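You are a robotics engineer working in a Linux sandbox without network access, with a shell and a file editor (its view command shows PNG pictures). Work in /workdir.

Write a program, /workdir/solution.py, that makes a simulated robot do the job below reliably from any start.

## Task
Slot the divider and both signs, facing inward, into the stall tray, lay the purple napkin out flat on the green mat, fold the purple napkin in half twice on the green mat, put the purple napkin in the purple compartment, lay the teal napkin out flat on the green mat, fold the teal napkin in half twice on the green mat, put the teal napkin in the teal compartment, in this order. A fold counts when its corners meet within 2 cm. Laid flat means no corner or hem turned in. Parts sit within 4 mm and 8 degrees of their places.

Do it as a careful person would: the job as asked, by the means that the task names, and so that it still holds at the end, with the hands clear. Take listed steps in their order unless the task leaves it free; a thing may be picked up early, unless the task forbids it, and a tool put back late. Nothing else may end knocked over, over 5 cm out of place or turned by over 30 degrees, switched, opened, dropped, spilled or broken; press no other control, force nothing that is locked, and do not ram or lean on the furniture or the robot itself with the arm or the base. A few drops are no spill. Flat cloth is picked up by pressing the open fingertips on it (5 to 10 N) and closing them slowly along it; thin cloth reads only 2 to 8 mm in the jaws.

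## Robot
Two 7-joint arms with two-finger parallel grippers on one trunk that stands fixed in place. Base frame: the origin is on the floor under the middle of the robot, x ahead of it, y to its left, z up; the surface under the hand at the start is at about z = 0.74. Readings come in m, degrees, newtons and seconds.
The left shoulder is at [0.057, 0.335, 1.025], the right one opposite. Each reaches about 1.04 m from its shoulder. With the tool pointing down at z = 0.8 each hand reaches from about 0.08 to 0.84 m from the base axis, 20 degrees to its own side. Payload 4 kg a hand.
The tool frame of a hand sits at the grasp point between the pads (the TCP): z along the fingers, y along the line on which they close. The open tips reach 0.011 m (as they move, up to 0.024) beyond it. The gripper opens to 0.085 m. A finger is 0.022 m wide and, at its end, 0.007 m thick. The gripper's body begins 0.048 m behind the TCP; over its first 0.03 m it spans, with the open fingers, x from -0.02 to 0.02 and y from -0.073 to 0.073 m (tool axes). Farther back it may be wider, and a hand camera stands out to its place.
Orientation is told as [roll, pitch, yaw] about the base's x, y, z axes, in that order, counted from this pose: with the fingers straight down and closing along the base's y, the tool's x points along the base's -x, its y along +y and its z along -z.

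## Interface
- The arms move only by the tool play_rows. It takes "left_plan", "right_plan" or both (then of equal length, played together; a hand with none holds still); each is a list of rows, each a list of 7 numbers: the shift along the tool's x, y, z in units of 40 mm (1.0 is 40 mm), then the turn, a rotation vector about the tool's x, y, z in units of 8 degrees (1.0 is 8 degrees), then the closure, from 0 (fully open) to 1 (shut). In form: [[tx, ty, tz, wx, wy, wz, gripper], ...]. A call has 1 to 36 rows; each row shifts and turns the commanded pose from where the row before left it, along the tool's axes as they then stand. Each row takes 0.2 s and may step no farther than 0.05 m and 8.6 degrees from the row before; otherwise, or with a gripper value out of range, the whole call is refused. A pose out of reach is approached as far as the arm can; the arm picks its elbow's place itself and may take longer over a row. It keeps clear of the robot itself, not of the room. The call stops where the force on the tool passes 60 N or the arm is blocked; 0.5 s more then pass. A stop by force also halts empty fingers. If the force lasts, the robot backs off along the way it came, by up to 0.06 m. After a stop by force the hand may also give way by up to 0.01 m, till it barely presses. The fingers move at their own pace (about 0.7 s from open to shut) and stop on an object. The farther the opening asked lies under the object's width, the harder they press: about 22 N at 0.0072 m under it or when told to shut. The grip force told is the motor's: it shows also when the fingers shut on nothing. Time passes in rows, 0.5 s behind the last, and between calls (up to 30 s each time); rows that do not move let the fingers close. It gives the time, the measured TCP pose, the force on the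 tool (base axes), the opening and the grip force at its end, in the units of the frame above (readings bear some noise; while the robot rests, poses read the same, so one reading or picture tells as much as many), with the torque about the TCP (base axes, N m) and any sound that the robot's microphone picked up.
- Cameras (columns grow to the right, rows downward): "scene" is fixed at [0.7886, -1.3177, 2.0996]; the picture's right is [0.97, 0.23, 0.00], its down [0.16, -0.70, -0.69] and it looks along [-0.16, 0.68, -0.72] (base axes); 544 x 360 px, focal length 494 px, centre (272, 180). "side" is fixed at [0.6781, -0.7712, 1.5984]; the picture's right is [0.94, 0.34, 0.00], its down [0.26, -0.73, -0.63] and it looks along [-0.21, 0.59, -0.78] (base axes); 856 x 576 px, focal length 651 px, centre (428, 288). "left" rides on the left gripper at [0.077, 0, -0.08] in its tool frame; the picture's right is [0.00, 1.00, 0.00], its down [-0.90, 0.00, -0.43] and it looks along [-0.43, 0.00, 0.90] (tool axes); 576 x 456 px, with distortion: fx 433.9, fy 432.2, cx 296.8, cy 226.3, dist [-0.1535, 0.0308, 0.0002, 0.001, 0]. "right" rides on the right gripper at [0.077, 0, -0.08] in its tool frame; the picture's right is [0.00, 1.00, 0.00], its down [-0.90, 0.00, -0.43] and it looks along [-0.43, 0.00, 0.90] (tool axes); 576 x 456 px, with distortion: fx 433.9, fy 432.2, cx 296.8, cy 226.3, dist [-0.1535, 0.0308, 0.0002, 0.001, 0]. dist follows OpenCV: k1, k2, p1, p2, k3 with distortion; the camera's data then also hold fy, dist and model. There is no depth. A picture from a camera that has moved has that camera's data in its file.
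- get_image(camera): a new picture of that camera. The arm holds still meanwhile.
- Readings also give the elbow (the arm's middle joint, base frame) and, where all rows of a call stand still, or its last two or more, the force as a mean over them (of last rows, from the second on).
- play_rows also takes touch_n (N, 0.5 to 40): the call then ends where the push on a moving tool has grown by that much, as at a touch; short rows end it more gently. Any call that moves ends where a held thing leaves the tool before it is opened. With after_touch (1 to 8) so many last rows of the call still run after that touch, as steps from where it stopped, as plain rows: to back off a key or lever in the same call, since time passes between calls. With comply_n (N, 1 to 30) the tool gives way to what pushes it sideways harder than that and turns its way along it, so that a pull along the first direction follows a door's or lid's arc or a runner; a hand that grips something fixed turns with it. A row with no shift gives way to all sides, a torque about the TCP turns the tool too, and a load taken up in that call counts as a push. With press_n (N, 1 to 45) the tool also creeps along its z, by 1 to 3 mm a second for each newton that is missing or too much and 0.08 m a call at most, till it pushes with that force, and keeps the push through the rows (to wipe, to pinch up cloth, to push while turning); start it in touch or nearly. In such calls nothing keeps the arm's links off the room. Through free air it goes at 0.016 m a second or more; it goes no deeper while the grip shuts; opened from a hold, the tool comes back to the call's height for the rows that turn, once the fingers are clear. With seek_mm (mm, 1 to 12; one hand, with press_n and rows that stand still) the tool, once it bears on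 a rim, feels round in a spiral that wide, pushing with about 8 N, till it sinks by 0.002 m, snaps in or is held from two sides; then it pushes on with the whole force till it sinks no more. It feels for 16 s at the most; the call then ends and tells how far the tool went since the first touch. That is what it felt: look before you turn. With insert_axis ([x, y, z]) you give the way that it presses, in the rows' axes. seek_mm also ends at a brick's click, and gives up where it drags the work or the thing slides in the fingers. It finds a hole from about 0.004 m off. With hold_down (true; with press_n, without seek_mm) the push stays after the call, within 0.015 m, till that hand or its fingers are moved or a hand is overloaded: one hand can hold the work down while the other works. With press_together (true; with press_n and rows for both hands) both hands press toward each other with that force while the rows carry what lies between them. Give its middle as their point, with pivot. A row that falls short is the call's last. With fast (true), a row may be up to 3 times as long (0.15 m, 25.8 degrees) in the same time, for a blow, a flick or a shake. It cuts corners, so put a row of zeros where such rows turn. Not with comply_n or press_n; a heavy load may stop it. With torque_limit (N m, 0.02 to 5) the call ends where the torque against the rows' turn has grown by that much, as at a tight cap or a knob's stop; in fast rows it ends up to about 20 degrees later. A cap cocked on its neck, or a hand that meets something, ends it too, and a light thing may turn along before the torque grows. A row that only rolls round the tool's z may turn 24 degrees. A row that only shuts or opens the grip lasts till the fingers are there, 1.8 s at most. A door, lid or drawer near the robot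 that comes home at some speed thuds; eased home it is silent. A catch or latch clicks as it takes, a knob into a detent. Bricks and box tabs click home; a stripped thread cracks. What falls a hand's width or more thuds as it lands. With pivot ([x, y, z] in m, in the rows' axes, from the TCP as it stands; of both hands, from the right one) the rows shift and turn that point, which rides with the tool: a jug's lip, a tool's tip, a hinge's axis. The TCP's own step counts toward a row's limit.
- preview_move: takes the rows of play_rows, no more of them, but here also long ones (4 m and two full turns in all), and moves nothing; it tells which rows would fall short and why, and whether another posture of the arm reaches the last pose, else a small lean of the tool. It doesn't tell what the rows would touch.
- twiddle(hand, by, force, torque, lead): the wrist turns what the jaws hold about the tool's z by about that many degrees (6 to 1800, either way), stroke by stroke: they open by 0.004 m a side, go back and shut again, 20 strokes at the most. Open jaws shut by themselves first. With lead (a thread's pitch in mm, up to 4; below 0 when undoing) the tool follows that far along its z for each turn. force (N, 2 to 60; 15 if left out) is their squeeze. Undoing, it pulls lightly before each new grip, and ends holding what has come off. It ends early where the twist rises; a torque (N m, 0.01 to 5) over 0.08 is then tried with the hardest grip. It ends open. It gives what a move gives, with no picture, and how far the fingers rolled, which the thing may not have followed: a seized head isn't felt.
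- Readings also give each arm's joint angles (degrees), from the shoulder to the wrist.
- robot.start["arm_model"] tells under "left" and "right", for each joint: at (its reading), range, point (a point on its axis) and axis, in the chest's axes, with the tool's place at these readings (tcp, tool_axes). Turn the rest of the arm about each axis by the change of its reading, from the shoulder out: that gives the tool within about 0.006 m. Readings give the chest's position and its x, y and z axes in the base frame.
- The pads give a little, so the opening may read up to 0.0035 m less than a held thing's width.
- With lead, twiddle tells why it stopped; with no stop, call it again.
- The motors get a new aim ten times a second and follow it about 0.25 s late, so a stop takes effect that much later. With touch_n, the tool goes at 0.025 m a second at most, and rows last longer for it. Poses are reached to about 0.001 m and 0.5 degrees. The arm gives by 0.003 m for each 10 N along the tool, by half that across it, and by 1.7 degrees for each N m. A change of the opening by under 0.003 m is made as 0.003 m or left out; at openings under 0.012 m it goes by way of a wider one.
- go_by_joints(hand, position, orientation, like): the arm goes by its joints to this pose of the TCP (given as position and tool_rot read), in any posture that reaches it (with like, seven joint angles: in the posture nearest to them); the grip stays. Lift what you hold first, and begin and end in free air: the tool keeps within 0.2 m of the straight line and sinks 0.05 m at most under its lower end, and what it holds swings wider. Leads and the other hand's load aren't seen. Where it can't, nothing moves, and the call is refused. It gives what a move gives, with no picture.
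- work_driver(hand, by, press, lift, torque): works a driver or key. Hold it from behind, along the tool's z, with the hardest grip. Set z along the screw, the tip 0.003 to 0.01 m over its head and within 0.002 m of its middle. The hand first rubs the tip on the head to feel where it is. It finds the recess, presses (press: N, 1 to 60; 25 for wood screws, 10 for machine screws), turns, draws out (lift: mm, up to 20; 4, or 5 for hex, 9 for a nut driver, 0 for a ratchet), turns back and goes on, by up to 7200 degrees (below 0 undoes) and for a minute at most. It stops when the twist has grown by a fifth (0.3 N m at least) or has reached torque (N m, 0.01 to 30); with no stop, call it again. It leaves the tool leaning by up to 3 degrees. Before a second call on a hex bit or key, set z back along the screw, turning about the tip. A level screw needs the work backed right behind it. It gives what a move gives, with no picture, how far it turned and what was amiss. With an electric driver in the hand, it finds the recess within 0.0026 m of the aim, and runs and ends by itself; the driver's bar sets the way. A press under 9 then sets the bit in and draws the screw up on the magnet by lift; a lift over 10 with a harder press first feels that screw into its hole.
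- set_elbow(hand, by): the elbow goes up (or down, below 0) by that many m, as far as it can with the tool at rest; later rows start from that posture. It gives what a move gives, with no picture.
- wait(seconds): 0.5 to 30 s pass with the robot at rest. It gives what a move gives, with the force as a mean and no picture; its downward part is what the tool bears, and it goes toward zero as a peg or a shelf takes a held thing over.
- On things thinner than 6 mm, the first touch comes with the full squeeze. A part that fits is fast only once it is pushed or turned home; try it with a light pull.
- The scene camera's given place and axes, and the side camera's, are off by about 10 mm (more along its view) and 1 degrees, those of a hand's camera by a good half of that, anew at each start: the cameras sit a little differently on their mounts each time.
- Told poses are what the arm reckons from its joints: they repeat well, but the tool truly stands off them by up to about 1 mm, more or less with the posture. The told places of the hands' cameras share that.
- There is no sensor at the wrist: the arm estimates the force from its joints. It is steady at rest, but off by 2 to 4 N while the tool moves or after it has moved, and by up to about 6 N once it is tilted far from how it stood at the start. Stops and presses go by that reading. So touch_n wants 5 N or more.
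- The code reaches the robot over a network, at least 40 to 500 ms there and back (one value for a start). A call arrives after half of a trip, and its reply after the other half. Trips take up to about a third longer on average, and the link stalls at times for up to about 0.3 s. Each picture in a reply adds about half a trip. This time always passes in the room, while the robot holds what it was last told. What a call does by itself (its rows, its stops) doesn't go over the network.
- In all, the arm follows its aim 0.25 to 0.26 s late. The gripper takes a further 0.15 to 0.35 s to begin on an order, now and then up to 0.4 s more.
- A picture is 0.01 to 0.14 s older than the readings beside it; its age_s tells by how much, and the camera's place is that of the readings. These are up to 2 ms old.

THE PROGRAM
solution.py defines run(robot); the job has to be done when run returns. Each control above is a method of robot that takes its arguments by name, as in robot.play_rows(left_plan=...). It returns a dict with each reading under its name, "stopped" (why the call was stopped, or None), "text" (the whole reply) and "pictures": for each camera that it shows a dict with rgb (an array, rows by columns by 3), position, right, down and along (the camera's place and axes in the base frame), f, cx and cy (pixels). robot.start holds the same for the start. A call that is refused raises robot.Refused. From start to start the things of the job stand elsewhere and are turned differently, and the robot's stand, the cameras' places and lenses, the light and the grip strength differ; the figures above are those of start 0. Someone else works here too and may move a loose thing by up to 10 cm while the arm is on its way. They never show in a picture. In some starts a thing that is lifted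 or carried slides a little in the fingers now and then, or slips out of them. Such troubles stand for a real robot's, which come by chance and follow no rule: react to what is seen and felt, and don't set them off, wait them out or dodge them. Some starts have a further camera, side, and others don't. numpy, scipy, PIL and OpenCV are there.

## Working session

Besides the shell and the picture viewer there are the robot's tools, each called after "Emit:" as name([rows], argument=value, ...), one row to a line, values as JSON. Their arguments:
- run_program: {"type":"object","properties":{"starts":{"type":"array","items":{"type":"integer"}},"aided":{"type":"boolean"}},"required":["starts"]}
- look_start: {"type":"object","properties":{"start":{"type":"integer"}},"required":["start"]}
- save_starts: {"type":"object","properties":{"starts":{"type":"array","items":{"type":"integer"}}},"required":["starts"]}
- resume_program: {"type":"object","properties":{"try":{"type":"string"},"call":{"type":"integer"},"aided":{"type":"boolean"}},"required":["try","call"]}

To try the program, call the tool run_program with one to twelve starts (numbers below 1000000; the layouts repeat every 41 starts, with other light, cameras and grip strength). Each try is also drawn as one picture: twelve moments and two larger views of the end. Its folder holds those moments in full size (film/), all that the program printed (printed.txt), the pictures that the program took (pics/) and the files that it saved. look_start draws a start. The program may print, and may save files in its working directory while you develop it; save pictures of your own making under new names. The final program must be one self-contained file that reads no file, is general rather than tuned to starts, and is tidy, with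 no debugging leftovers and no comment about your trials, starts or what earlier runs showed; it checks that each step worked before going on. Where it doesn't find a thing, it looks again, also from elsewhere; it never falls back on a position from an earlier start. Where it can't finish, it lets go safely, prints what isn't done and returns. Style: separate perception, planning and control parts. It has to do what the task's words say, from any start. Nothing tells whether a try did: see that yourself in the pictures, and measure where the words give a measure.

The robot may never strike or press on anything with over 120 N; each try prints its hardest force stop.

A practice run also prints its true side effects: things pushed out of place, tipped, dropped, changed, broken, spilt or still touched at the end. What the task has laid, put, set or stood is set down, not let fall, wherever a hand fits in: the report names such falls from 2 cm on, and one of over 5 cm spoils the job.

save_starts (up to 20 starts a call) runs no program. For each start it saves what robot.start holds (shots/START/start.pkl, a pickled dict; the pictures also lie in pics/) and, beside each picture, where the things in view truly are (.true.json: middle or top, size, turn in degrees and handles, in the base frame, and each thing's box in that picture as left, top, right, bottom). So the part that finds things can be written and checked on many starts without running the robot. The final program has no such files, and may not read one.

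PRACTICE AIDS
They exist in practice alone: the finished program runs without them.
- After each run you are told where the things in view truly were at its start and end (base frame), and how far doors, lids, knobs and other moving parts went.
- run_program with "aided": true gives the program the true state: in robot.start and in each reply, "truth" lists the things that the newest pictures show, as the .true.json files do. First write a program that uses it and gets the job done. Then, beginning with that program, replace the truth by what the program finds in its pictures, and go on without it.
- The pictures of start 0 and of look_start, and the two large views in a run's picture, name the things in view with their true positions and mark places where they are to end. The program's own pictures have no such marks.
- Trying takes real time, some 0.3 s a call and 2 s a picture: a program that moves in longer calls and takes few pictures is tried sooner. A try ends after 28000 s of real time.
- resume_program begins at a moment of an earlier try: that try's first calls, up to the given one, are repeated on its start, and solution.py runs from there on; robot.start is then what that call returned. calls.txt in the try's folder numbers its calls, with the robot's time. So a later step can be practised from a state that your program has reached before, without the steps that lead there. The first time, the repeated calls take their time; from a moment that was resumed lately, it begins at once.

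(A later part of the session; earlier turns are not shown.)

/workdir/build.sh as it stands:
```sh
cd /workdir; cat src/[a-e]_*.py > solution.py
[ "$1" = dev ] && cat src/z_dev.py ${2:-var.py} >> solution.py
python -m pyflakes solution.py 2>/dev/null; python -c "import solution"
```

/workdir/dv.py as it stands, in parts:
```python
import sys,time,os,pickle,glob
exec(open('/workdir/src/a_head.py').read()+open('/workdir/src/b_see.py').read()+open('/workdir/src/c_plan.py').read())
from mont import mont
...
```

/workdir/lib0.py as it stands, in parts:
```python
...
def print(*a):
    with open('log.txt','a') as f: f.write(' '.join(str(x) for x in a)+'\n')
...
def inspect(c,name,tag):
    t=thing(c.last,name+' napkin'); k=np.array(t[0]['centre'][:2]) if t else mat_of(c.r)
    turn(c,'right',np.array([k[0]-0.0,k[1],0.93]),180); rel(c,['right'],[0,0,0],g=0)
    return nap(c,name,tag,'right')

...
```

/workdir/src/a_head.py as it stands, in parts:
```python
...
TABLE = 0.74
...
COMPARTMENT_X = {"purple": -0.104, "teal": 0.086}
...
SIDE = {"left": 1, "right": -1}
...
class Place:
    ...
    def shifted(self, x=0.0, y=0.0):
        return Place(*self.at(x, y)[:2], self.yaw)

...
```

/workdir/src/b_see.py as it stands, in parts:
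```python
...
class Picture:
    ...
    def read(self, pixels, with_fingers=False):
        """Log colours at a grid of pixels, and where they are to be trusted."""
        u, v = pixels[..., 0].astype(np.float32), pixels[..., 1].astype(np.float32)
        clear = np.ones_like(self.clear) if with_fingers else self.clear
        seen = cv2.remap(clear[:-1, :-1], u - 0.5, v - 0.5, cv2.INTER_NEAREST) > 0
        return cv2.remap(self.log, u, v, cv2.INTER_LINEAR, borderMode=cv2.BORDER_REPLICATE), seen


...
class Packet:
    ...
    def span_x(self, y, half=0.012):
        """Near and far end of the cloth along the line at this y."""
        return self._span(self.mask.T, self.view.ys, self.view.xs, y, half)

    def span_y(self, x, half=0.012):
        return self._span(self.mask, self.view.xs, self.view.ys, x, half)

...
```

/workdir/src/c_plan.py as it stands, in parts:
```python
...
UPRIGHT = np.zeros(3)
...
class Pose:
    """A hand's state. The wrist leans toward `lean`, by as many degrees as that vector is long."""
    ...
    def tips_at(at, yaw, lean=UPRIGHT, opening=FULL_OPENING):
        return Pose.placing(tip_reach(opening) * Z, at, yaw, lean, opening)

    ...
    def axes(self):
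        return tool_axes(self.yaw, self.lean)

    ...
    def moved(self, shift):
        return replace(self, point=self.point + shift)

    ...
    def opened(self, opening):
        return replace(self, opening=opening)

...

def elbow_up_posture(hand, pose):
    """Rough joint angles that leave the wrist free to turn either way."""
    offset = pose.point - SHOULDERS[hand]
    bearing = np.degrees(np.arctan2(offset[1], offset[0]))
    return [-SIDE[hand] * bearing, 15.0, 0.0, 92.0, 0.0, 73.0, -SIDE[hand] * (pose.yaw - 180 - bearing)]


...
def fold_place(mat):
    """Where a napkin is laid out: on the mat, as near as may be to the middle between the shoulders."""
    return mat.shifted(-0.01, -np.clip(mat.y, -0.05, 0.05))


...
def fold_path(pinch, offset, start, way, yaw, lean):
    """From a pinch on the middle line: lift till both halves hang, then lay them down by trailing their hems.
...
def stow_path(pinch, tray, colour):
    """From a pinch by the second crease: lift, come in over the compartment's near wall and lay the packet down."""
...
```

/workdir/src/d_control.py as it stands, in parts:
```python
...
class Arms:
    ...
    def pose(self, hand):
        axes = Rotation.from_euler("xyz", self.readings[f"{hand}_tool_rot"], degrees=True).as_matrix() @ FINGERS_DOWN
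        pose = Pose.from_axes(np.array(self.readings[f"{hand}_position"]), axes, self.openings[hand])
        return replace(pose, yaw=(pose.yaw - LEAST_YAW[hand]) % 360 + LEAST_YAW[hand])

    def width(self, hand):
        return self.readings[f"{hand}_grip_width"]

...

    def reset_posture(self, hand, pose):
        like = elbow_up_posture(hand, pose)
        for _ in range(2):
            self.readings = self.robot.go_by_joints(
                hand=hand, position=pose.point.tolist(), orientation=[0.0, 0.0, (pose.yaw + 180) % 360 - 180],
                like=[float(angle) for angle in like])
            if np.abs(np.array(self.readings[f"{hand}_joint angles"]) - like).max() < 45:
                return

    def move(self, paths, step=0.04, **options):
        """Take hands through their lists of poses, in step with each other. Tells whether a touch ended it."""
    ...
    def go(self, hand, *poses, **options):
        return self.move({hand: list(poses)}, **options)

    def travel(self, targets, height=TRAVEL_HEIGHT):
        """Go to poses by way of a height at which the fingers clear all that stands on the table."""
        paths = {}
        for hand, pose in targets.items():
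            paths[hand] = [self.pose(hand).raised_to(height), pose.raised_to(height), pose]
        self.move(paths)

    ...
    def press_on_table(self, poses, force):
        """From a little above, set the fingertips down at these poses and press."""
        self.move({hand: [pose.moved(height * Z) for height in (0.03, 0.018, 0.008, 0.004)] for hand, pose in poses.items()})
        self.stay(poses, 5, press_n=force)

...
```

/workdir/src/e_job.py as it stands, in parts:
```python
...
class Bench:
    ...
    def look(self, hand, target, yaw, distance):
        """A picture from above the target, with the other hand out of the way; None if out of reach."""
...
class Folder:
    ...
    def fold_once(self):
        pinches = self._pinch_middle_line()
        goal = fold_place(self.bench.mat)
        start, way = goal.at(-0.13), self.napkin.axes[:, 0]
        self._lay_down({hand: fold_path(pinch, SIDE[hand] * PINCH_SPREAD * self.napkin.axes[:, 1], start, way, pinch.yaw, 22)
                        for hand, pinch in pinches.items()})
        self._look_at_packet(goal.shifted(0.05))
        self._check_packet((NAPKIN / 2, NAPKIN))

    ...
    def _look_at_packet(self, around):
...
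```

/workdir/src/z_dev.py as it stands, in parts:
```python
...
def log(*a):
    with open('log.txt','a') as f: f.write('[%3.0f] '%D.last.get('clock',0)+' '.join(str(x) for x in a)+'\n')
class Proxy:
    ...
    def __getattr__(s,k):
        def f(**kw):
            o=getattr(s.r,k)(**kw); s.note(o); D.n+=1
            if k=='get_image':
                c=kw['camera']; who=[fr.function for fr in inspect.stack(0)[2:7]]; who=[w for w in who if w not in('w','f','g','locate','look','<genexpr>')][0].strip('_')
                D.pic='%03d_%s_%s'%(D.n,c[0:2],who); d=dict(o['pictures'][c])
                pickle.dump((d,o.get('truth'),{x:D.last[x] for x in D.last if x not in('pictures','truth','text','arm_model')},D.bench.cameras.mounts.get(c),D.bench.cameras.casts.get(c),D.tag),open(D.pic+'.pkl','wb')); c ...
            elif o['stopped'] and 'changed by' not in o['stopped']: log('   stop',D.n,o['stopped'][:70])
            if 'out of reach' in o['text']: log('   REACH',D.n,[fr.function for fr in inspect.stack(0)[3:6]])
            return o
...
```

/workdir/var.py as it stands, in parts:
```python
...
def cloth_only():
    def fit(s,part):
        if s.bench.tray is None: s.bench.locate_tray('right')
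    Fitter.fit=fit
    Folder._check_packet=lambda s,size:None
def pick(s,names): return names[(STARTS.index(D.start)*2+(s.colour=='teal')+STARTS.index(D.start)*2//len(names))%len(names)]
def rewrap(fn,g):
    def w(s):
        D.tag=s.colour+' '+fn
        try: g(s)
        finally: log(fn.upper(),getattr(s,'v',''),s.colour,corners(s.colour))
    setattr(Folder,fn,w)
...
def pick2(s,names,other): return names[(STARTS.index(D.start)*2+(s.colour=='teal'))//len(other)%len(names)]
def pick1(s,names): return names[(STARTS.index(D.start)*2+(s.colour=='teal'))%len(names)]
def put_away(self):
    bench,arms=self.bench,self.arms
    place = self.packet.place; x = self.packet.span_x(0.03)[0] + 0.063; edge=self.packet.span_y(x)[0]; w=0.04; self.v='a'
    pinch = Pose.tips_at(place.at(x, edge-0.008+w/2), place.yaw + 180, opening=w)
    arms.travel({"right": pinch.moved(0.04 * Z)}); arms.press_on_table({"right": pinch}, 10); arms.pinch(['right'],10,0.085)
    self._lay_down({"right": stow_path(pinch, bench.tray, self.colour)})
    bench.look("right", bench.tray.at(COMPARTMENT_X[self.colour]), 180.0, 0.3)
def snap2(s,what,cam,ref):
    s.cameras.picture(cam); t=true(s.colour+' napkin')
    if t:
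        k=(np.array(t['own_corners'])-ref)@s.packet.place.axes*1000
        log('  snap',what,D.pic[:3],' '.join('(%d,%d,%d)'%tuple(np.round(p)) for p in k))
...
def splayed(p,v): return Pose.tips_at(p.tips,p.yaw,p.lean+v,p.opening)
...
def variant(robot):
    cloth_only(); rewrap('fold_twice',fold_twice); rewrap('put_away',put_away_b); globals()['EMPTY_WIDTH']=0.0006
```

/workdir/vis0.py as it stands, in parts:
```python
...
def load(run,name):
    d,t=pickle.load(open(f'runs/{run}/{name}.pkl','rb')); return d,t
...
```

View /workdir/v/a.png

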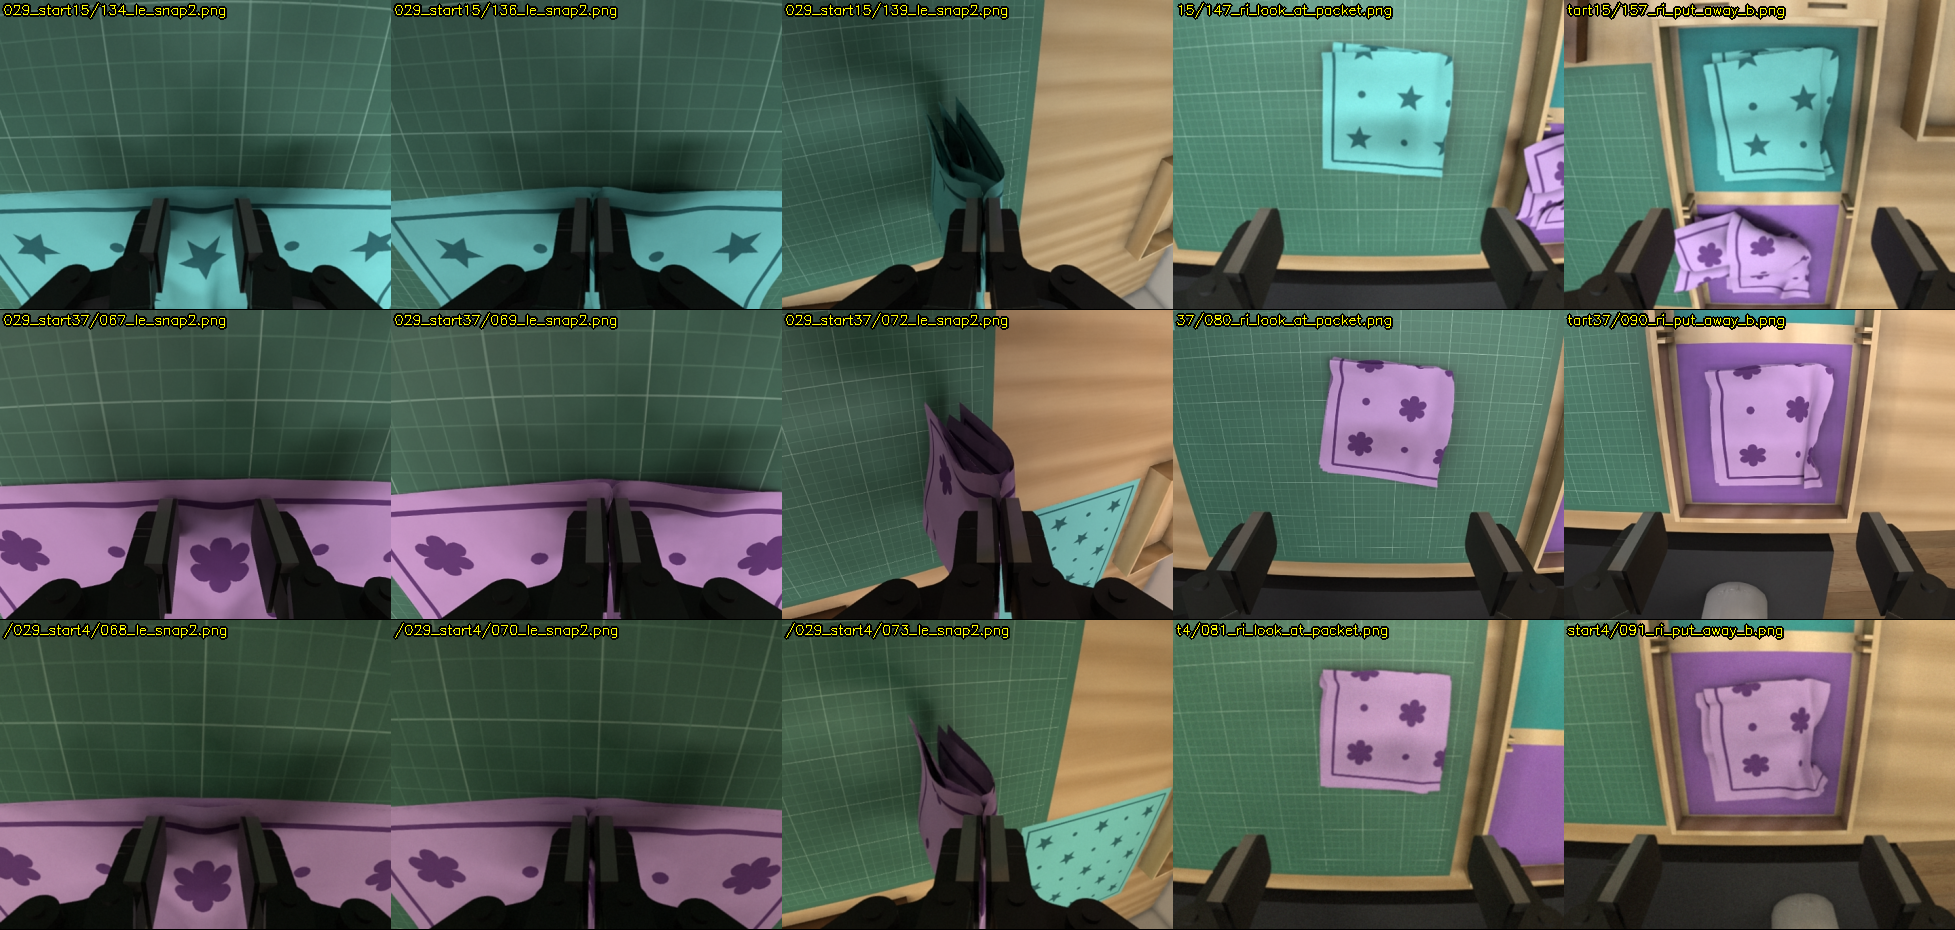

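```bash
cd /workdir; tail -12 runs/029_start8/log.txt | cut -c1-200; python - <<'E'
import glob,pickle
for s in (8,5,3,4):
  for f in sorted(glob.glob(f'runs/029_start{s}/*snap2.pkl')):
    r=pickle.load(open(f,'rb'))[2]; print(f[9:-12],r['left_joint angles'],r['left_elbow'],r['right_joint angles'],r['right_elbow'])
E
ls runs/029_start8/film
```

```text
[229]    fit_napkin 106_le [-0.9 -0.2 -0.1] 
[229]    hem_stray 106_le 1.3
[229] LAY_OUT teal (-141,138,0) (-138,-141,0) (141,-138,0) (138,141,0) top 0 open 1.00 GAP 280
[231]    mid -0.4
[235]    mid 0.2
[243]    pinch [0.0014, 0.0014]
[264] FOLD_ONCE teal (-2,140,1) (2,-139,1) (2,-140,0) (-2,139,0) top 7 open 0.52 GAP 1 span [137. 281.] yaw 1.1
[285]    pinch [0.0022, 0.0022]
[285]   snap pinched 132 (4,125,1) (4,-127,1) (3,-127,0) (4,124,0)
[288]    REACH 133 ['fold_twice', 'w', 'run']
[288] FOLD_TWICE C teal (-15,19,14) (-14,-28,13) (0,-40,0) (29,49,0) top 155 open 0.14 GAP 94
[312] END real 877
start8/065_ [17.1, 54.1, -44.2, 97.9, 58.7, 48.5, 89.2] [0.385, 0.237, 1.2752] [29.2, 58.0, -6.9, 66.2, 1.9, 60.9, -33.1] [0.3741, -0.1609, 1.248]
start8/068_ [16.4, 41.3, -48.1, 95.8, 46.8, 79.4, 99.1] [0.325, 0.2599, 1.344] [25.4, 47.7, -16.3, 67.5, -11.7, 59.2, -30.0] [0.342, -0.202, 1.31]
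start8/132_ [23.7, 49.2, -31.9, 99.1, 47.2, 40.8, 96.4] [0.352, 0.209, 1.3021] [37.1, 58.4, 10.1, 65.2, -13.4, 63.5, -23.8] [0.3499, -0.118, 1.245]
start5/065_ [15.2, 55.6, -47.8, 98.2, 61.2, 50.8, 88.5] [0.3939, 0.247, 1.267] [30.3, 58.0, -3.1, 66.0, -1.0, 61.2, -32.0] [0.3701, -0.155, 1.2479]
start5/068_ [14.4, 41.3, -52.5, 95.4, 47.6, 82.4, 99.3] [0.3271, 0.2698, 1.344] [26.8, 47.0, -12.6, 65.2, -14.6, 62.4, -29.2] [0.336, -0.1971, 1.3131]
start5/134_ [21.0, 50.5, -35.9, 99.1, 50.2, 42.7, 96.5] [0.363, 0.2209, 1.2949] [33.6, 58.2, 3.3, 65.6, -7.4, 61.8, -28.5] [0.361, -0.1358, 1.246]
start5/136_ [21.3, 50.4, -35.8, 99.0, 50.3, 42.7, 96.3] [0.3621, 0.219, 1.296] [33.7, 58.0, 3.5, 65.7, -7.4, 62.0, -28.9] [0.36, -0.1361, 1.248]
start5/139_ [21.1, 36.9, -39.4, 96.5, 41.5, 75.8, 104.2] [0.295, 0.2459, 1.364] [30.2, 46.3, -6.1, 67.0, -20.0, 61.2, -25.9] [0.3249, -0.1819, 1.3161]
start3/065_ [19.9, 51.2, -44.4, 105.7, 59.9, 45.8, 82.2] [0.368, 0.226, 1.292] [34.6, 52.9, -0.4, 77.8, -4.3, 54.7, -32.9] [0.3389, -0.1442, 1.278]
start3/068_ [18.9, 37.6, -49.7, 103.5, 44.4, 76.8, 93.2] [0.3011, 0.2549, 1.3611] [30.3, 42.1, -10.3, 77.7, -18.1, 54.2, -28.4] [0.3049, -0.193, 1.3381]
start3/132_ [23.1, 49.1, -39.6, 106.3, 56.7, 42.5, 83.6] [0.3529, 0.2131, 1.3029] [46.2, 54.1, 21.6, 78.2, -25.2, 58.3, -17.6] [0.3012, -0.087, 1.2691]
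start3/135_ [30.4, 30.1, -30.1, 102.6, 33.6, 71.2, 104.0] [0.243, 0.23, 1.391] [44.5, 40.9, 15.3, 77.3, -36.8, 61.6, -16.0] [0.2609, -0.1398, 1.3419]
start4/068_ [23.6, 46.9, -35.2, 108.2, 53.7, 38.7, 85.2] [0.3418, 0.2139, 1.315] [34.9, 54.4, -3.0, 74.8, -1.8, 56.3, -34.6] [0.344, -0.1389, 1.2699]
start4/070_ [23.7, 46.7, -35.0, 108.2, 53.8, 38.5, 84.9] [0.341, 0.2141, 1.3159] [34.7, 54.1, -3.1, 75.1, -1.9, 56.0, -34.5] [0.3428, -0.141, 1.2721]
start4/073_ [20.8, 33.5, -42.6, 104.3, 40.1, 73.7, 97.6] [0.2757, 0.2549, 1.378] [30.6, 42.8, -12.7, 75.1, -15.4, 55.3, -30.2] [0.308, -0.1898, 1.3349]
start4/142_ [27.9, 44.6, -28.8, 108.9, 47.9, 35.0, 90.1] [0.322, 0.1981, 1.3269] [42.2, 53.9, 11.5, 75.8, -15.5, 57.1, -25.5] [0.3158, -0.105, 1.271]
start4/145_ [25.0, 32.0, -36.1, 105.3, 37.7, 70.5, 100.3] [0.262, 0.2431, 1.3841] [38.2, 42.8, 2.2, 75.3, -28.0, 57.5, -22.6] [0.2881, -0.157, 1.334]
00_0s.png
01_18s.png
02_43s.png
03_58s.png
04_69s.png
05_88s.png
06_115s.png
07_152s.png
08_188s.png
09_213s.png
10_274s.png
11_312s.png
```

```bash
cd /workdir; python - <<'E'
s=open('src/z_dev.py').read()
s=s.replace("[fr.function for fr in inspect.stack(0)[3:6]])","[fr.function for fr in inspect.stack(0)[3:5]],o['text'][max(0,o['text'].find('out of reach')-60):][:200].replace('\\n',' '))")
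open('src/z_dev.py','w').write(s)
s=open('src/c_plan.py').read()
s=s.replace("-np.clip(mat.y, -0.05, 0.05))","-np.clip(mat.y, -0.05, 0.06))")
s=s.replace('''def elbow_up_posture(hand, pose):
    """Rough joint angles that leave the wrist free to turn either way."""''','''def elbow_up_posture(hand, pose, outward=0.0):
    """Rough joint angles that leave the wrist free to turn either way, with the elbow swung outward by that angle."""''')
s=s.replace("return [-SIDE[hand] * bearing, 15.0, 0.0, 92.0, 0.0, 73.0, -SIDE[hand] * (pose.yaw - 180 - bearing)]",
"""return [-SIDE[hand] * bearing - 0.6 * outward, 15.0 + outward, -outward, 92.0, 0.6 * outward, 73.0,
            -SIDE[hand] * (pose.yaw - 180 - bearing) - 0.5 * outward]""")
open('src/c_plan.py','w').write(s)
s=open('src/d_control.py').read()
s=s.replace("def reset_posture(self, hand, pose):\n        like = elbow_up_posture(hand, pose)","def reset_posture(self, hand, pose, outward=0.0):\n        like = elbow_up_posture(hand, pose, outward)")
open('src/d_control.py','w').write(s)
s=open('src/e_job.py').read()
s=s.replace("start, way = goal.at(-0.13), self.napkin.axes[:, 0]","start, way = goal.at(-0.17), self.napkin.axes[:, 0]").replace("self._look_at_packet(goal.shifted(0.05))","self._look_at_packet(goal)")
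open('src/e_job.py','w').write(s)
E
cat > v30.py <<'E'
STARTS=[1,2,3,4,5,6,7,8,13,15,18,37]
def fold_twice(self):
    v=self.v=pick(self,'DEF'); f=12
    pk=self.packet; place, mat, arms = pk.place, self.bench.mat, self.arms
    near,far=pk.span_x(0.0); ex,ey=place.axes[:,0],place.axes[:,1]
    cfg={'left':(near+0.016,0.0,-9),'right':(far-0.021,180.0,6)}; H=list(cfg)
    ys={'left':np.mean(pk.span_y(near+0.014,0.008)),'right':np.mean(pk.span_y(far-0.03,0.008))}
    wf,seed={'D':(.057,.042),'E':(.057,.030),'F':(.044,.028)}[v]; W={'left':.030,'right':wf}
    def at(h,z=0.0,o=None):
        x,yaw,sp=cfg[h]; return Pose.tips_at(place.at(x,ys[h],TABLE+z),place.yaw+yaw,sp*ex,W[h] if o is None else o)
    for h in H[::-1]:
        arms.reset_posture(h,replace(at(h,0.17),lean=UPRIGHT).moved(ex*0.07*np.sign(cfg[h][2])),25)
    arms.move({h:[at(h,0.12).moved(ex*0.03*np.sign(cfg[h][2])),at(h,0.05)] for h in H})
    ref=place.at(near,ys['left'])
    arms.press_on_table({'right':at('right')},f); p=arms.pose('right'); arms.go('right',p,p,*[p.opened(seed)]*3,press_n=f)
    arms.press_on_table({'left':at('left')},f); snap2(self,'seed','left',ref)
    arms.pinch(H,f,0.085)
    snap2(self,'pinched','left',ref)
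    goal=fold_place(mat); paths={}
    for h in H:
        x,yaw,sp=cfg[h]; mid=(near+far)/2; lag=(W[h]-0.03)/2*0.8
        path=fold_path(splayed(at(h,0,0.034),-sp*ex),(x-mid)*ex+(ys[h]-ys['left'])*ey,goal.at(0.0,0.13),-ey,place.yaw+yaw,22)
        for st in range(5):
            for i,p in enumerate(path[st]):
                k=0 if st<2 or (st==2 and i==0) else 0.6 if (st==2 and i==1) else 1
                path[st][i]=splayed(p,sp*ex).moved(lag*(k*ey-np.sqrt(1-k*k)*Z))
        paths[h]=path
    for stage, step in enumerate((0.015, 0.02, 0.012, 0.007, 0.03)):
        arms.move({hand: path[stage] for hand, path in paths.items()}, step=step)
        if stage==1: snap2(self,'hang','left',arms.pose('left').tips-0.018*ex)
    arms.go('left',arms.pose('left').moved([-0.02,0.2,0.05]))
    self._look_at_packet(goal.shifted(0.0,-0.05))
def put_away(self):
    bench,arms=self.bench,self.arms; v=self.v=pick2(self,'agh','DEF')
    w,off={'a':(.04,.008),'g':(.03,.006),'h':(.032,.006)}[v]
    place = self.packet.place; x = self.packet.span_x(0.03)[0] + 0.063; edge=self.packet.span_y(x)[0]
    pinch = Pose.tips_at(place.at(x, edge-off+w/2), place.yaw + 180, opening=w); ref=place.at(x-0.063,edge+0.135)
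    arms.travel({"right": pinch.moved(0.04 * Z)}); arms.press_on_table({"right": pinch}, 10)
    if v=='h':
        h=arms.pose('right'); ws=list(np.arange(w-0.006,0.003,-0.006))+[0]*5; lag=[w]+ws
        arms.go('right',h,h,*[h.opened(a).moved(place.axes[:,1]*(w-b)/2) for a,b in zip(ws,lag)],press_n=10); log('   pinch',[arms.width('right')])
        pinch=pinch.moved(place.axes[:,1]*w/2)
    else: arms.pinch(['right'],10,0.085)
    snap2(self,'stowpinch','right',ref)
    for stage,(poses,step) in enumerate(zip(stow_path(pinch, bench.tray, self.colour),(0.015, 0.02, 0.012, 0.007))):
        arms.go('right',*poses,step=step)
        if stage==0: snap2(self,'stowhang','right',arms.pose('right').tips-0.063*X)
    bench.look("right", bench.tray.at(COMPARTMENT_X[self.colour]), 180.0, 0.3)
def variant(robot):
    cloth_only(); rewrap('fold_twice',fold_twice); rewrap('put_away',put_away); globals()['EMPTY_WIDTH']=0.0006
E
cat vc.py v30.py > var.py; ./build.sh dev; grep -n "openings" src/d_control.py | head -20
```

```text
23:        self.openings = {hand: min(self.width(hand), FULL_OPENING) for hand in HANDS}
27:        pose = Pose.from_axes(np.array(self.readings[f"{hand}_position"]), axes, self.openings[hand])
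37:        return self.openings[hand] == 0.0 and self.width(hand) > EMPTY_WIDTH
81:        paths = {hand: [self.pose(hand).opened(self.openings[hand] if opening is None else opening)] * rows
95:        openings = list(np.arange(self.openings[hands[0]] - pace, 0.003, -pace)) + [0.0] * 4
96:        self.move({hand: [self.pose(hand)] * 2 + [self.pose(hand).opened(w) for w in openings] for hand in hands},
125:            self.openings[hand] = before.opening
```

Emit:
run_program(starts=[1,2,3,4,5,6,7,8,13,15,18,37], aided=true)

```text
start 1: the program ran to its end; ended at 404 s after 164 calls; force stops 0; side effects: none; picture: runs/030_start1/film.png
truly, at the start (base frame, m): plywood divider middle [0.662, -0.141, 0.767], turned -115.0 degrees; stall sign middle [0.643, -0.079, 0.776], turned -115.0 degrees; stall sign middle [0.602, -0.166, 0.776], turned -115.0 degrees; purple napkin middle [0.37, 0.29, 0.74], its own corners [[0.23, 0.43, 0.74], [0.23, 0.15, 0.74], [0.51, 0.15, 0.74], [0.51, 0.43, 0.74]], 100% lying open; green mat top [0.4, -0.035, 0.74], turned -90.0 degrees; purple compartment top [0.33, -0.37, 0.745], turned -90.0 degrees; teal napkin middle [0.67, 0.29, 0.74], its own corners [[0.53, 0.43, 0.74], [0.53, 0.15, 0.74], [0.81, 0.15, 0.74], [0.81, 0.43, 0.74]], 100% lying open; teal compartment top [0.521, -0.37, 0.745], turned -90.0 degrees; sign block middle [0.642, -0.132, 0.75], turned -115.0 degrees; stall tray middle [0.435, -0.37, 0.757], turned -90.0 degrees
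truly, at the end (base frame, m): plywood divider middle [0.662, -0.141, 0.767], turned -115.0 degrees; stall sign middle [0.643, -0.079, 0.776], turned -115.0 degrees; stall sign middle [0.602, -0.166, 0.776], turned -115.0 degrees; purple napkin middle [0.334, -0.372, 0.75], its own corners [[0.256, -0.329, 0.745], [0.267, -0.307, 0.745], [0.281, -0.292, 0.745], [0.277, -0.304, 0.748]], 24% lying open; green mat top [0.4, -0.035, 0.74], turned -90.0 degrees; purple compartment top [0.33, -0.37, 0.745], turned -90.0 degrees; teal napkin middle [0.526, -0.366, 0.75], its own corners [[0.442, -0.33, 0.748], [0.456, -0.32, 0.745], [0.478, -0.282, 0.745], [0.481, -0.284, 0.746]], 24% lying open; teal compartment top [0.521, -0.37, 0.745], turned -90.0 degrees; stall tray middle [0.435, -0.37, 0.757], turned -90.0 degrees

start 2: the program ran to its end; ended at 379 s after 176 calls; force stops 0; side effects: none; picture: runs/030_start2/film.png
truly, at the start (base frame, m): plywood divider middle [0.657, -0.111, 0.767], turned -81.0 degrees; stall sign middle [0.606, -0.07, 0.776], turned -81.0 degrees; stall sign middle [0.62, -0.165, 0.776], turned -81.0 degrees; purple napkin middle [0.37, 0.29, 0.74], its own corners [[0.23, 0.43, 0.74], [0.23, 0.15, 0.74], [0.51, 0.15, 0.74], [0.51, 0.43, 0.74]], 100% lying open; green mat top [0.4, -0.035, 0.74], turned -90.0 degrees; purple compartment top [0.331, -0.37, 0.745], turned -90.0 degrees; teal napkin middle [0.67, 0.29, 0.74], its own corners [[0.53, 0.43, 0.74], [0.53, 0.15, 0.74], [0.81, 0.15, 0.74], [0.81, 0.43, 0.74]], 100% lying open; teal compartment top [0.522, -0.37, 0.745], turned -90.0 degrees; stall tray middle [0.435, -0.37, 0.757], turned -90.0 degrees; sign block middle [0.635, -0.115, 0.75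], turned -81.0 degrees
truly, at the end (base frame, m): plywood divider middle [0.657, -0.111, 0.767], turned -81.0 degrees; stall sign middle [0.606, -0.07, 0.776], turned -81.0 degrees; stall sign middle [0.62, -0.165, 0.776], turned -81.0 degrees; purple napkin middle [0.333, -0.376, 0.748], its own corners [[0.258, -0.322, 0.746], [0.272, -0.319, 0.745], [0.269, -0.314, 0.745], [0.269, -0.311, 0.745]], 22% lying open; purple compartment top [0.331, -0.37, 0.745], turned -90.0 degrees; teal napkin middle [0.542, -0.352, 0.757], its own corners [[0.511, -0.288, 0.752], [0.514, -0.279, 0.748], [0.529, -0.274, 0.783], [0.539, -0.274, 0.783]], 21% lying open; teal compartment top [0.522, -0.37, 0.745], turned -90.0 degrees; stall tray middle [0.435, -0.37, 0.757], turned -90.0 degrees

start 3: the program ran to its end; ended at 375 s after 164 calls; force stops 0; side effects: none; picture: runs/030_start3/film.png
truly, at the start (base frame, m): plywood divider middle [0.665, -0.106, 0.767], turned -82.0 degrees; stall sign middle [0.614, -0.065, 0.776], turned -82.0 degrees; stall sign middle [0.628, -0.16, 0.776], turned -82.0 degrees; purple napkin middle [0.37, 0.29, 0.74], its own corners [[0.23, 0.43, 0.74], [0.23, 0.15, 0.74], [0.51, 0.15, 0.74], [0.51, 0.43, 0.74]], 100% lying open; green mat top [0.4, -0.035, 0.74], turned -90.0 degrees; purple compartment top [0.331, -0.37, 0.745], turned -90.0 degrees; teal napkin middle [0.67, 0.29, 0.74], its own corners [[0.53, 0.43, 0.74], [0.53, 0.15, 0.74], [0.81, 0.15, 0.74], [0.81, 0.43, 0.74]], 100% lying open; teal compartment top [0.522, -0.37, 0.745], turned -90.0 degrees; stall tray middle [0.435, -0.37, 0.757], turned -90.0 degrees; sign block middle [0.643, -0.109, 0.75], turned -82.0 degrees
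truly, at the end (base frame, m): plywood divider middle [0.665, -0.106, 0.767], turned -82.0 degrees; stall sign middle [0.614, -0.065, 0.776], turned -82.0 degrees; stall sign middle [0.628, -0.16, 0.776], turned -82.0 degrees; purple napkin middle [0.342, -0.33, 0.764], its own corners [[0.238, -0.35, 0.762], [0.253, -0.325, 0.745], [0.42, -0.214, 0.806], [0.318, -0.25, 0.773]], 33% lying open; green mat top [0.4, -0.035, 0.74], turned -90.0 degrees; purple compartment top [0.331, -0.37, 0.745], turned -90.0 degrees; teal napkin middle [0.52, -0.359, 0.75], its own corners [[0.434, -0.323, 0.747], [0.447, -0.318, 0.745], [0.471, -0.28, 0.745], [0.461, -0.284, 0.745]], 24% lying open; teal compartment top [0.522, -0.37, 0.745], turned -90.0 degrees; stall tray middle [0.435, -0.37, 0.757], turned -90.0 degrees

start 4: the program ran to its end; ended at 393 s after 170 calls; force stops 0; side effects: none; picture: runs/030_start4/film.png
truly, at the start (base frame, m): plywood divider middle [0.662, 0.003, 0.767], turned -88.0 degrees; stall sign middle [0.617, 0.05, 0.776], turned -88.0 degrees; stall sign middle [0.619, -0.046, 0.776], turned -88.0 degrees; purple napkin middle [0.37, 0.39, 0.74], its own corners [[0.23, 0.53, 0.74], [0.23, 0.25, 0.74], [0.51, 0.25, 0.74], [0.51, 0.53, 0.74]], 100% lying open; green mat top [0.4, 0.065, 0.74], turned -90.0 degrees; purple compartment top [0.33, -0.27, 0.745], turned -90.0 degrees; teal napkin middle [0.67, 0.39, 0.74], its own corners [[0.53, 0.53, 0.74], [0.53, 0.25, 0.74], [0.81, 0.25, 0.74], [0.81, 0.53, 0.74]], 100% lying open; teal compartment top [0.521, -0.27, 0.745], turned -90.0 degrees; sign block middle [0.64, 0.003, 0.75], turned -88.0 degrees; stall tray middle [0.435, -0.27, 0.757], turned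 -90.0 degrees
truly, at the end (base frame, m): plywood divider middle [0.662, 0.003, 0.767], turned -88.0 degrees; stall sign middle [0.617, 0.05, 0.776], turned -88.0 degrees; stall sign middle [0.619, -0.046, 0.776], turned -88.0 degrees; purple napkin middle [0.333, -0.256, 0.754], its own corners [[0.26, -0.212, 0.746], [0.267, -0.205, 0.745], [0.289, -0.178, 0.757], [0.295, -0.183, 0.764]], 22% lying open; green mat top [0.4, 0.065, 0.74], turned -90.0 degrees; purple compartment top [0.331, -0.27, 0.745], turned -90.0 degrees; teal napkin middle [0.523, -0.272, 0.75], its own corners [[0.448, -0.217, 0.746], [0.468, -0.213, 0.745], [0.463, -0.212, 0.746], [0.451, -0.219, 0.745]], 21% lying open; teal compartment top [0.522, -0.27, 0.745], turned -90.0 degrees; stall tray middle [0.435, -0.27, 0.757], turned -90.0 degrees

start 5: the program ran to its end; ended at 367 s after 164 calls; force stops 0; side effects: none; picture: runs/030_start5/film.png
truly, at the start (base frame, m): plywood divider middle [0.711, -0.045, 0.767], turned -85.0 degrees; stall sign middle [0.663, -0.002, 0.776], turned -85.0 degrees; stall sign middle [0.671, -0.097, 0.776], turned -85.0 degrees; purple napkin middle [0.42, 0.34, 0.74], its own corners [[0.28, 0.48, 0.74], [0.28, 0.2, 0.74], [0.56, 0.2, 0.74], [0.56, 0.48, 0.74]], 100% lying open; green mat top [0.45, 0.015, 0.74], turned -90.0 degrees; purple compartment top [0.38, -0.32, 0.745], turned -90.0 degrees; teal napkin middle [0.72, 0.34, 0.74], its own corners [[0.58, 0.48, 0.74], [0.58, 0.2, 0.74], [0.86, 0.2, 0.74], [0.86, 0.48, 0.74]], 100% lying open; teal compartment top [0.571, -0.32, 0.745], turned -90.0 degrees; sign block middle [0.689, -0.047, 0.75], turned -85.0 degrees; stall tray middle [0.485, -0.32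, 0.757], turned -90.0 degrees
truly, at the end (base frame, m): plywood divider middle [0.711, -0.045, 0.767], turned -85.0 degrees; stall sign middle [0.663, -0.002, 0.776], turned -85.0 degrees; stall sign middle [0.671, -0.097, 0.776], turned -85.0 degrees; purple napkin middle [0.382, -0.322, 0.748], its own corners [[0.306, -0.271, 0.746], [0.318, -0.265, 0.745], [0.311, -0.263, 0.745], [0.307, -0.268, 0.745]], 23% lying open; green mat top [0.45, 0.015, 0.74], turned -90.0 degrees; purple compartment top [0.38, -0.32, 0.745], turned -90.0 degrees; teal napkin middle [0.572, -0.321, 0.749], its own corners [[0.499, -0.263, 0.746], [0.513, -0.266, 0.745], [0.505, -0.264, 0.745], [0.502, -0.263, 0.746]], 22% lying open; teal compartment top [0.571, -0.32, 0.745], turned -90.0 degrees; stall tray middle [0.485, -0.32, 0.757], turned -90.0 degrees

start 6: the program ran to its end; ended at 359 s after 165 calls; force stops 0; side effects: none; picture: runs/030_start6/film.png
truly, at the start (base frame, m): plywood divider middle [0.662, -0.104, 0.767], turned -91.0 degrees; stall sign middle [0.619, -0.055, 0.776], turned -91.0 degrees; stall sign middle [0.617, -0.151, 0.776], turned -91.0 degrees; purple napkin middle [0.37, 0.29, 0.74], its own corners [[0.23, 0.43, 0.74], [0.23, 0.15, 0.74], [0.51, 0.15, 0.74], [0.51, 0.43, 0.74]], 100% lying open; green mat top [0.4, -0.035, 0.74], turned -90.0 degrees; purple compartment top [0.331, -0.37, 0.745], turned -90.0 degrees; teal napkin middle [0.67, 0.29, 0.74], its own corners [[0.53, 0.43, 0.74], [0.53, 0.15, 0.74], [0.81, 0.15, 0.74], [0.81, 0.43, 0.74]], 100% lying open; teal compartment top [0.522, -0.37, 0.745], turned -90.0 degrees; stall tray middle [0.435, -0.37, 0.757], turned -90.0 degrees; sign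 block middle [0.64, -0.103, 0.75], turned -91.0 degrees
truly, at the end (base frame, m): plywood divider middle [0.662, -0.104, 0.767], turned -91.0 degrees; stall sign middle [0.619, -0.055, 0.776], turned -91.0 degrees; stall sign middle [0.617, -0.151, 0.776], turned -91.0 degrees; purple napkin middle [0.342, -0.356, 0.754], its own corners [[0.253, -0.33, 0.745], [0.267, -0.313, 0.745], [0.333, -0.278, 0.787], [0.345, -0.279, 0.79]], 24% lying open; green mat top [0.4, -0.035, 0.74], turned -90.0 degrees; purple compartment top [0.331, -0.37, 0.745], turned -90.0 degrees; teal napkin middle [0.518, -0.37, 0.754], its own corners [[0.449, -0.319, 0.745], [0.464, -0.316, 0.745], [0.465, -0.304, 0.746], [0.466, -0.306, 0.746]], 21% lying open; teal compartment top [0.522, -0.37, 0.745], turned -90.0 degrees; stall tray middle [0.435, -0.37, 0.757], turned -90.0 degrees

start 7: the program ran to its end; ended at 395 s after 164 calls; force stops 0; side effects: none; picture: runs/030_start7/film.png
truly, at the start (base frame, m): plywood divider middle [0.657, -0.096, 0.767], turned -82.0 degrees; stall sign middle [0.607, -0.054, 0.776], turned -82.0 degrees; stall sign middle [0.62, -0.149, 0.776], turned -82.0 degrees; purple napkin middle [0.37, 0.29, 0.74], its own corners [[0.23, 0.43, 0.74], [0.23, 0.15, 0.74], [0.51, 0.15, 0.74], [0.51, 0.43, 0.74]], 100% lying open; green mat top [0.4, -0.035, 0.74], turned -90.0 degrees; purple compartment top [0.33, -0.37, 0.745], turned -90.0 degrees; teal napkin middle [0.67, 0.29, 0.74], its own corners [[0.53, 0.43, 0.74], [0.53, 0.15, 0.74], [0.81, 0.15, 0.74], [0.81, 0.43, 0.74]], 100% lying open; teal compartment top [0.521, -0.37, 0.745], turned -90.0 degrees; sign block middle [0.635, -0.099, 0.75], turned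 -82.0 degrees; stall tray middle [0.435, -0.37, 0.757], turned -90.0 degrees
truly, at the end (base frame, m): plywood divider middle [0.657, -0.096, 0.767], turned -82.0 degrees; stall sign middle [0.607, -0.054, 0.776], turned -82.0 degrees; stall sign middle [0.62, -0.149, 0.776], turned -82.0 degrees; purple napkin middle [0.336, -0.354, 0.753], its own corners [[0.263, -0.309, 0.745], [0.272, -0.3, 0.745], [0.309, -0.278, 0.77], [0.306, -0.279, 0.769]], 24% lying open; green mat top [0.4, -0.035, 0.74], turned -90.0 degrees; purple compartment top [0.33, -0.37, 0.745], turned -90.0 degrees; teal napkin middle [0.521, -0.377, 0.749], its own corners [[0.439, -0.331, 0.745], [0.457, -0.321, 0.745], [0.453, -0.317, 0.746], [0.452, -0.316, 0.746]], 23% lying open; teal compartment top [0.521, -0.37, 0.745], turned -90.0 degrees; stall tray middle [0.435, -0.37, 0.757], turned -90.0 degrees

start 8: the program ran to its end; ended at 345 s after 164 calls; force stops 0; side effects: none; picture: runs/030_start8/film.png
truly, at the start (base frame, m): plywood divider middle [0.715, -0.056, 0.767], turned -96.0 degrees; stall sign middle [0.676, -0.003, 0.776], turned -96.0 degrees; stall sign middle [0.666, -0.099, 0.776], turned -96.0 degrees; purple napkin middle [0.42, 0.34, 0.74], its own corners [[0.28, 0.48, 0.74], [0.28, 0.2, 0.74], [0.56, 0.2, 0.74], [0.56, 0.48, 0.74]], 100% lying open; green mat top [0.45, 0.015, 0.74], turned -90.0 degrees; purple compartment top [0.381, -0.32, 0.745], turned -90.0 degrees; teal napkin middle [0.72, 0.34, 0.74], its own corners [[0.58, 0.48, 0.74], [0.58, 0.2, 0.74], [0.86, 0.2, 0.74], [0.86, 0.48, 0.74]], 100% lying open; teal compartment top [0.572, -0.32, 0.745], turned -90.0 degrees; stall tray middle [0.485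, -0.32, 0.757], turned -90.0 degrees; sign block middle [0.693, -0.054, 0.75], turned -96.0 degrees
truly, at the end (base frame, m): plywood divider middle [0.715, -0.056, 0.767], turned -96.0 degrees; stall sign middle [0.676, -0.003, 0.776], turned -96.0 degrees; stall sign middle [0.666, -0.099, 0.776], turned -96.0 degrees; purple napkin middle [0.383, -0.322, 0.748], its own corners [[0.312, -0.264, 0.747], [0.319, -0.266, 0.745], [0.322, -0.254, 0.746], [0.317, -0.255, 0.746]], 23% lying open; green mat top [0.45, 0.015, 0.74], turned -90.0 degrees; purple compartment top [0.381, -0.32, 0.745], turned -90.0 degrees; teal napkin middle [0.569, -0.322, 0.749], its own corners [[0.491, -0.27, 0.746], [0.502, -0.272, 0.745], [0.506, -0.26, 0.745], [0.498, -0.26, 0.746]], 22% lying open; teal compartment top [0.572, -0.32, 0.745], turned -90.0 degrees; stall tray middle [0.485, -0.32, 0.757], turned -90.0 degrees

start 13: the program ran to its end; ended at 283 s after 141 calls; force stops 0; side effects: none; picture: runs/030_start13/film.png
truly, at the start (base frame, m): plywood divider middle [0.667, -0.008, 0.767], turned -96.0 degrees; stall sign middle [0.628, 0.044, 0.776], turned -96.0 degrees; stall sign middle [0.619, -0.051, 0.776], turned -96.0 degrees; purple napkin middle [0.37, 0.39, 0.74], its own corners [[0.23, 0.53, 0.74], [0.23, 0.25, 0.74], [0.51, 0.25, 0.74], [0.51, 0.53, 0.74]], 100% lying open; green mat top [0.4, 0.065, 0.74], turned -90.0 degrees; purple compartment top [0.33, -0.27, 0.745], turned -90.0 degrees; teal napkin middle [0.67, 0.39, 0.74], its own corners [[0.53, 0.53, 0.74], [0.53, 0.25, 0.74], [0.81, 0.25, 0.74], [0.81, 0.53, 0.74]], 100% lying open; teal compartment top [0.521, -0.27, 0.745], turned -90.0 degrees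; stall tray middle [0.435, -0.27, 0.757], turned -90.0 degrees; sign block middle [0.645, -0.006, 0.75], turned -96.0 degrees
truly, at the end (base frame, m): plywood divider middle [0.667, -0.008, 0.767], turned -96.0 degrees; stall sign middle [0.628, 0.044, 0.776], turned -96.0 degrees; stall sign middle [0.619, -0.051, 0.776], turned -96.0 degrees; purple napkin middle [0.341, -0.148, 0.764], its own corners [[0.34, -0.093, 0.747], [0.329, -0.134, 0.74], [0.362, -0.107, 0.741], [0.368, -0.094, 0.741]], 18% lying open; green mat top [0.4, 0.065, 0.74], turned -90.0 degrees; purple compartment top [0.33, -0.27, 0.745], turned -90.0 degrees; teal napkin middle [0.392, 0.006, 0.74], its own corners [[0.249, 0.141, 0.74], [0.26, -0.11, 0.74], [0.532, -0.133, 0.74], [0.529, 0.147, 0.74]], 98% lying open; teal compartment top [0.521, -0.27, 0.745], turned -90.0 degrees; stall tray middle [0.435, -0.27, 0.757], turned -90.0 degrees
Stopped: the teal napkin does not stay in place. Not done: fold the teal napkin in half; fold the teal napkin in half again; put the teal napkin in its compartment.

start 15: the program ran to its end; ended at 360 s after 164 calls; force stops 0; side effects: none; picture: runs/030_start15/film.png
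truly, at the start (base frame, m): plywood divider middle [0.663, -0.05, 0.767], turned -104.0 degrees; stall sign middle [0.631, 0.007, 0.776], turned -104.0 degrees; stall sign middle [0.609, -0.087, 0.776], turned -104.0 degrees; purple napkin middle [0.37, 0.34, 0.74], its own corners [[0.23, 0.48, 0.74], [0.23, 0.2, 0.74], [0.51, 0.2, 0.74], [0.51, 0.48, 0.74]], 100% lying open; green mat top [0.4, 0.015, 0.74], turned -90.0 degrees; purple compartment top [0.331, -0.32, 0.745], turned -90.0 degrees; teal napkin middle [0.67, 0.34, 0.74], its own corners [[0.53, 0.48, 0.74], [0.53, 0.2, 0.74], [0.81, 0.2, 0.74], [0.81, 0.48, 0.74]], 100% lying open; teal compartment top [0.522, -0.32, 0.745], turned -90.0 degrees; sign block middle [0.641, -0.045, 0.75], turned -104.0 degrees; stall tray middle [0.435, -0.32, 0.757], turned -90.0 degrees
truly, at the end (base frame, m): plywood divider middle [0.663, -0.05, 0.767], turned -104.0 degrees; stall sign middle [0.631, 0.007, 0.776], turned -104.0 degrees; stall sign middle [0.609, -0.087, 0.776], turned -104.0 degrees; purple napkin middle [0.334, -0.324, 0.75], its own corners [[0.245, -0.286, 0.745], [0.275, -0.272, 0.745], [0.276, -0.266, 0.745], [0.259, -0.269, 0.745]], 23% lying open; green mat top [0.4, 0.015, 0.74], turned -90.0 degrees; purple compartment top [0.331, -0.32, 0.745], turned -90.0 degrees; teal napkin middle [0.521, -0.29, 0.766], its own corners [[0.447, -0.285, 0.764], [0.467, -0.28, 0.761], [0.472, -0.206, 0.815], [0.585, -0.174, 0.792]], 31% lying open; teal compartment top [0.522, -0.32, 0.745], turned -90.0 degrees; stall tray middle [0.435, -0.32, 0.757], turned -90.0 degrees

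start 18: the program ran to its end; ended at 289 s after 135 calls; force stops 0; side effects: none; picture: runs/030_start18/film.png
truly, at the start (base frame, m): plywood divider middle [0.712, 0.155, 0.767], turned -90.0 degrees; stall sign middle [0.668, 0.203, 0.776], turned -90.0 degrees; stall sign middle [0.668, 0.107, 0.776], turned -90.0 degrees; purple napkin middle [0.42, 0.54, 0.74], its own corners [[0.28, 0.68, 0.74], [0.28, 0.4, 0.74], [0.56, 0.4, 0.74], [0.56, 0.68, 0.74]], 100% lying open; green mat top [0.45, 0.215, 0.74], turned -90.0 degrees; purple compartment top [0.381, -0.12, 0.745], turned -90.0 degrees; teal napkin middle [0.72, 0.54, 0.74], its own corners [[0.58, 0.68, 0.74], [0.58, 0.4, 0.74], [0.86, 0.4, 0.74], [0.86, 0.68, 0.74]], 100% lying open; teal compartment top [0.572, -0.12, 0.745], turned -90.0 degrees; stall tray middle [0.485, -0.12, 0.757], turned -90.0 degrees
truly, at the end (base frame, m): plywood divider middle [0.712, 0.155, 0.767], turned -90.0 degrees; stall sign middle [0.668, 0.203, 0.776], turned -90.0 degrees; stall sign middle [0.668, 0.107, 0.776], turned -90.0 degrees; purple napkin middle [0.398, -0.101, 0.753], its own corners [[0.305, -0.08, 0.745], [0.322, -0.076, 0.745], [0.353, -0.028, 0.773], [0.36, -0.037, 0.786]], 24% lying open; green mat top [0.45, 0.215, 0.74], turned -90.0 degrees; purple compartment top [0.381, -0.12, 0.745], turned -90.0 degrees; teal napkin middle [0.454, 0.156, 0.741], its own corners [[0.388, 0.296, 0.741], [0.389, 0.016, 0.741], [0.39, 0.015, 0.74], [0.387, 0.295, 0.74]], 53% lying open; teal compartment top [0.572, -0.12, 0.745], turned -90.0 degrees
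Stopped: it found no way there; nothing moved. Not done: fold the teal napkin in half again; put the teal napkin in its compartment.

start 37: the program ran to its end; ended at 364 s after 164 calls; force stops 0; side effects: none; picture: runs/030_start37/film.png
truly, at the start (base frame, m): plywood divider middle [0.662, -0.095, 0.767], turned -90.0 degrees; stall sign middle [0.618, -0.047, 0.776], turned -90.0 degrees; stall sign middle [0.618, -0.143, 0.776], turned -90.0 degrees; purple napkin middle [0.37, 0.29, 0.74], its own corners [[0.23, 0.43, 0.74], [0.23, 0.15, 0.74], [0.51, 0.15, 0.74], [0.51, 0.43, 0.74]], 100% lying open; green mat top [0.4, -0.035, 0.74], turned -90.0 degrees; purple compartment top [0.331, -0.37, 0.745], turned -90.0 degrees; teal napkin middle [0.67, 0.29, 0.74], its own corners [[0.53, 0.43, 0.74], [0.53, 0.15, 0.74], [0.81, 0.15, 0.74], [0.81, 0.43, 0.74]], 100% lying open; teal compartment top [0.522, -0.37, 0.745], turned -90.0 degrees; stall tray middle [0.435, -0.37, 0.757], turned -90.0 degrees; sign block middle [0.64, -0.095, 0.75], turned -90.0 degrees
truly, at the end (base frame, m): plywood divider middle [0.662, -0.095, 0.767], turned -90.0 degrees; stall sign middle [0.618, -0.047, 0.776], turned -90.0 degrees; stall sign middle [0.618, -0.143, 0.776], turned -90.0 degrees; purple napkin middle [0.316, -0.36, 0.752], its own corners [[0.238, -0.321, 0.746], [0.242, -0.325, 0.745], [0.24, -0.309, 0.745], [0.239, -0.309, 0.746]], 22% lying open; green mat top [0.4, -0.035, 0.74], turned -90.0 degrees; purple compartment top [0.331, -0.37, 0.745], turned -90.0 degrees; teal napkin middle [0.523, -0.366, 0.748], its own corners [[0.448, -0.316, 0.746], [0.452, -0.31, 0.745], [0.45, -0.309, 0.746], [0.459,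 -0.303, 0.746]], 23% lying open; teal compartment top [0.522, -0.37, 0.745], turned -90.0 degrees; stall tray middle [0.435, -0.37, 0.757], turned -90.0 degrees
```

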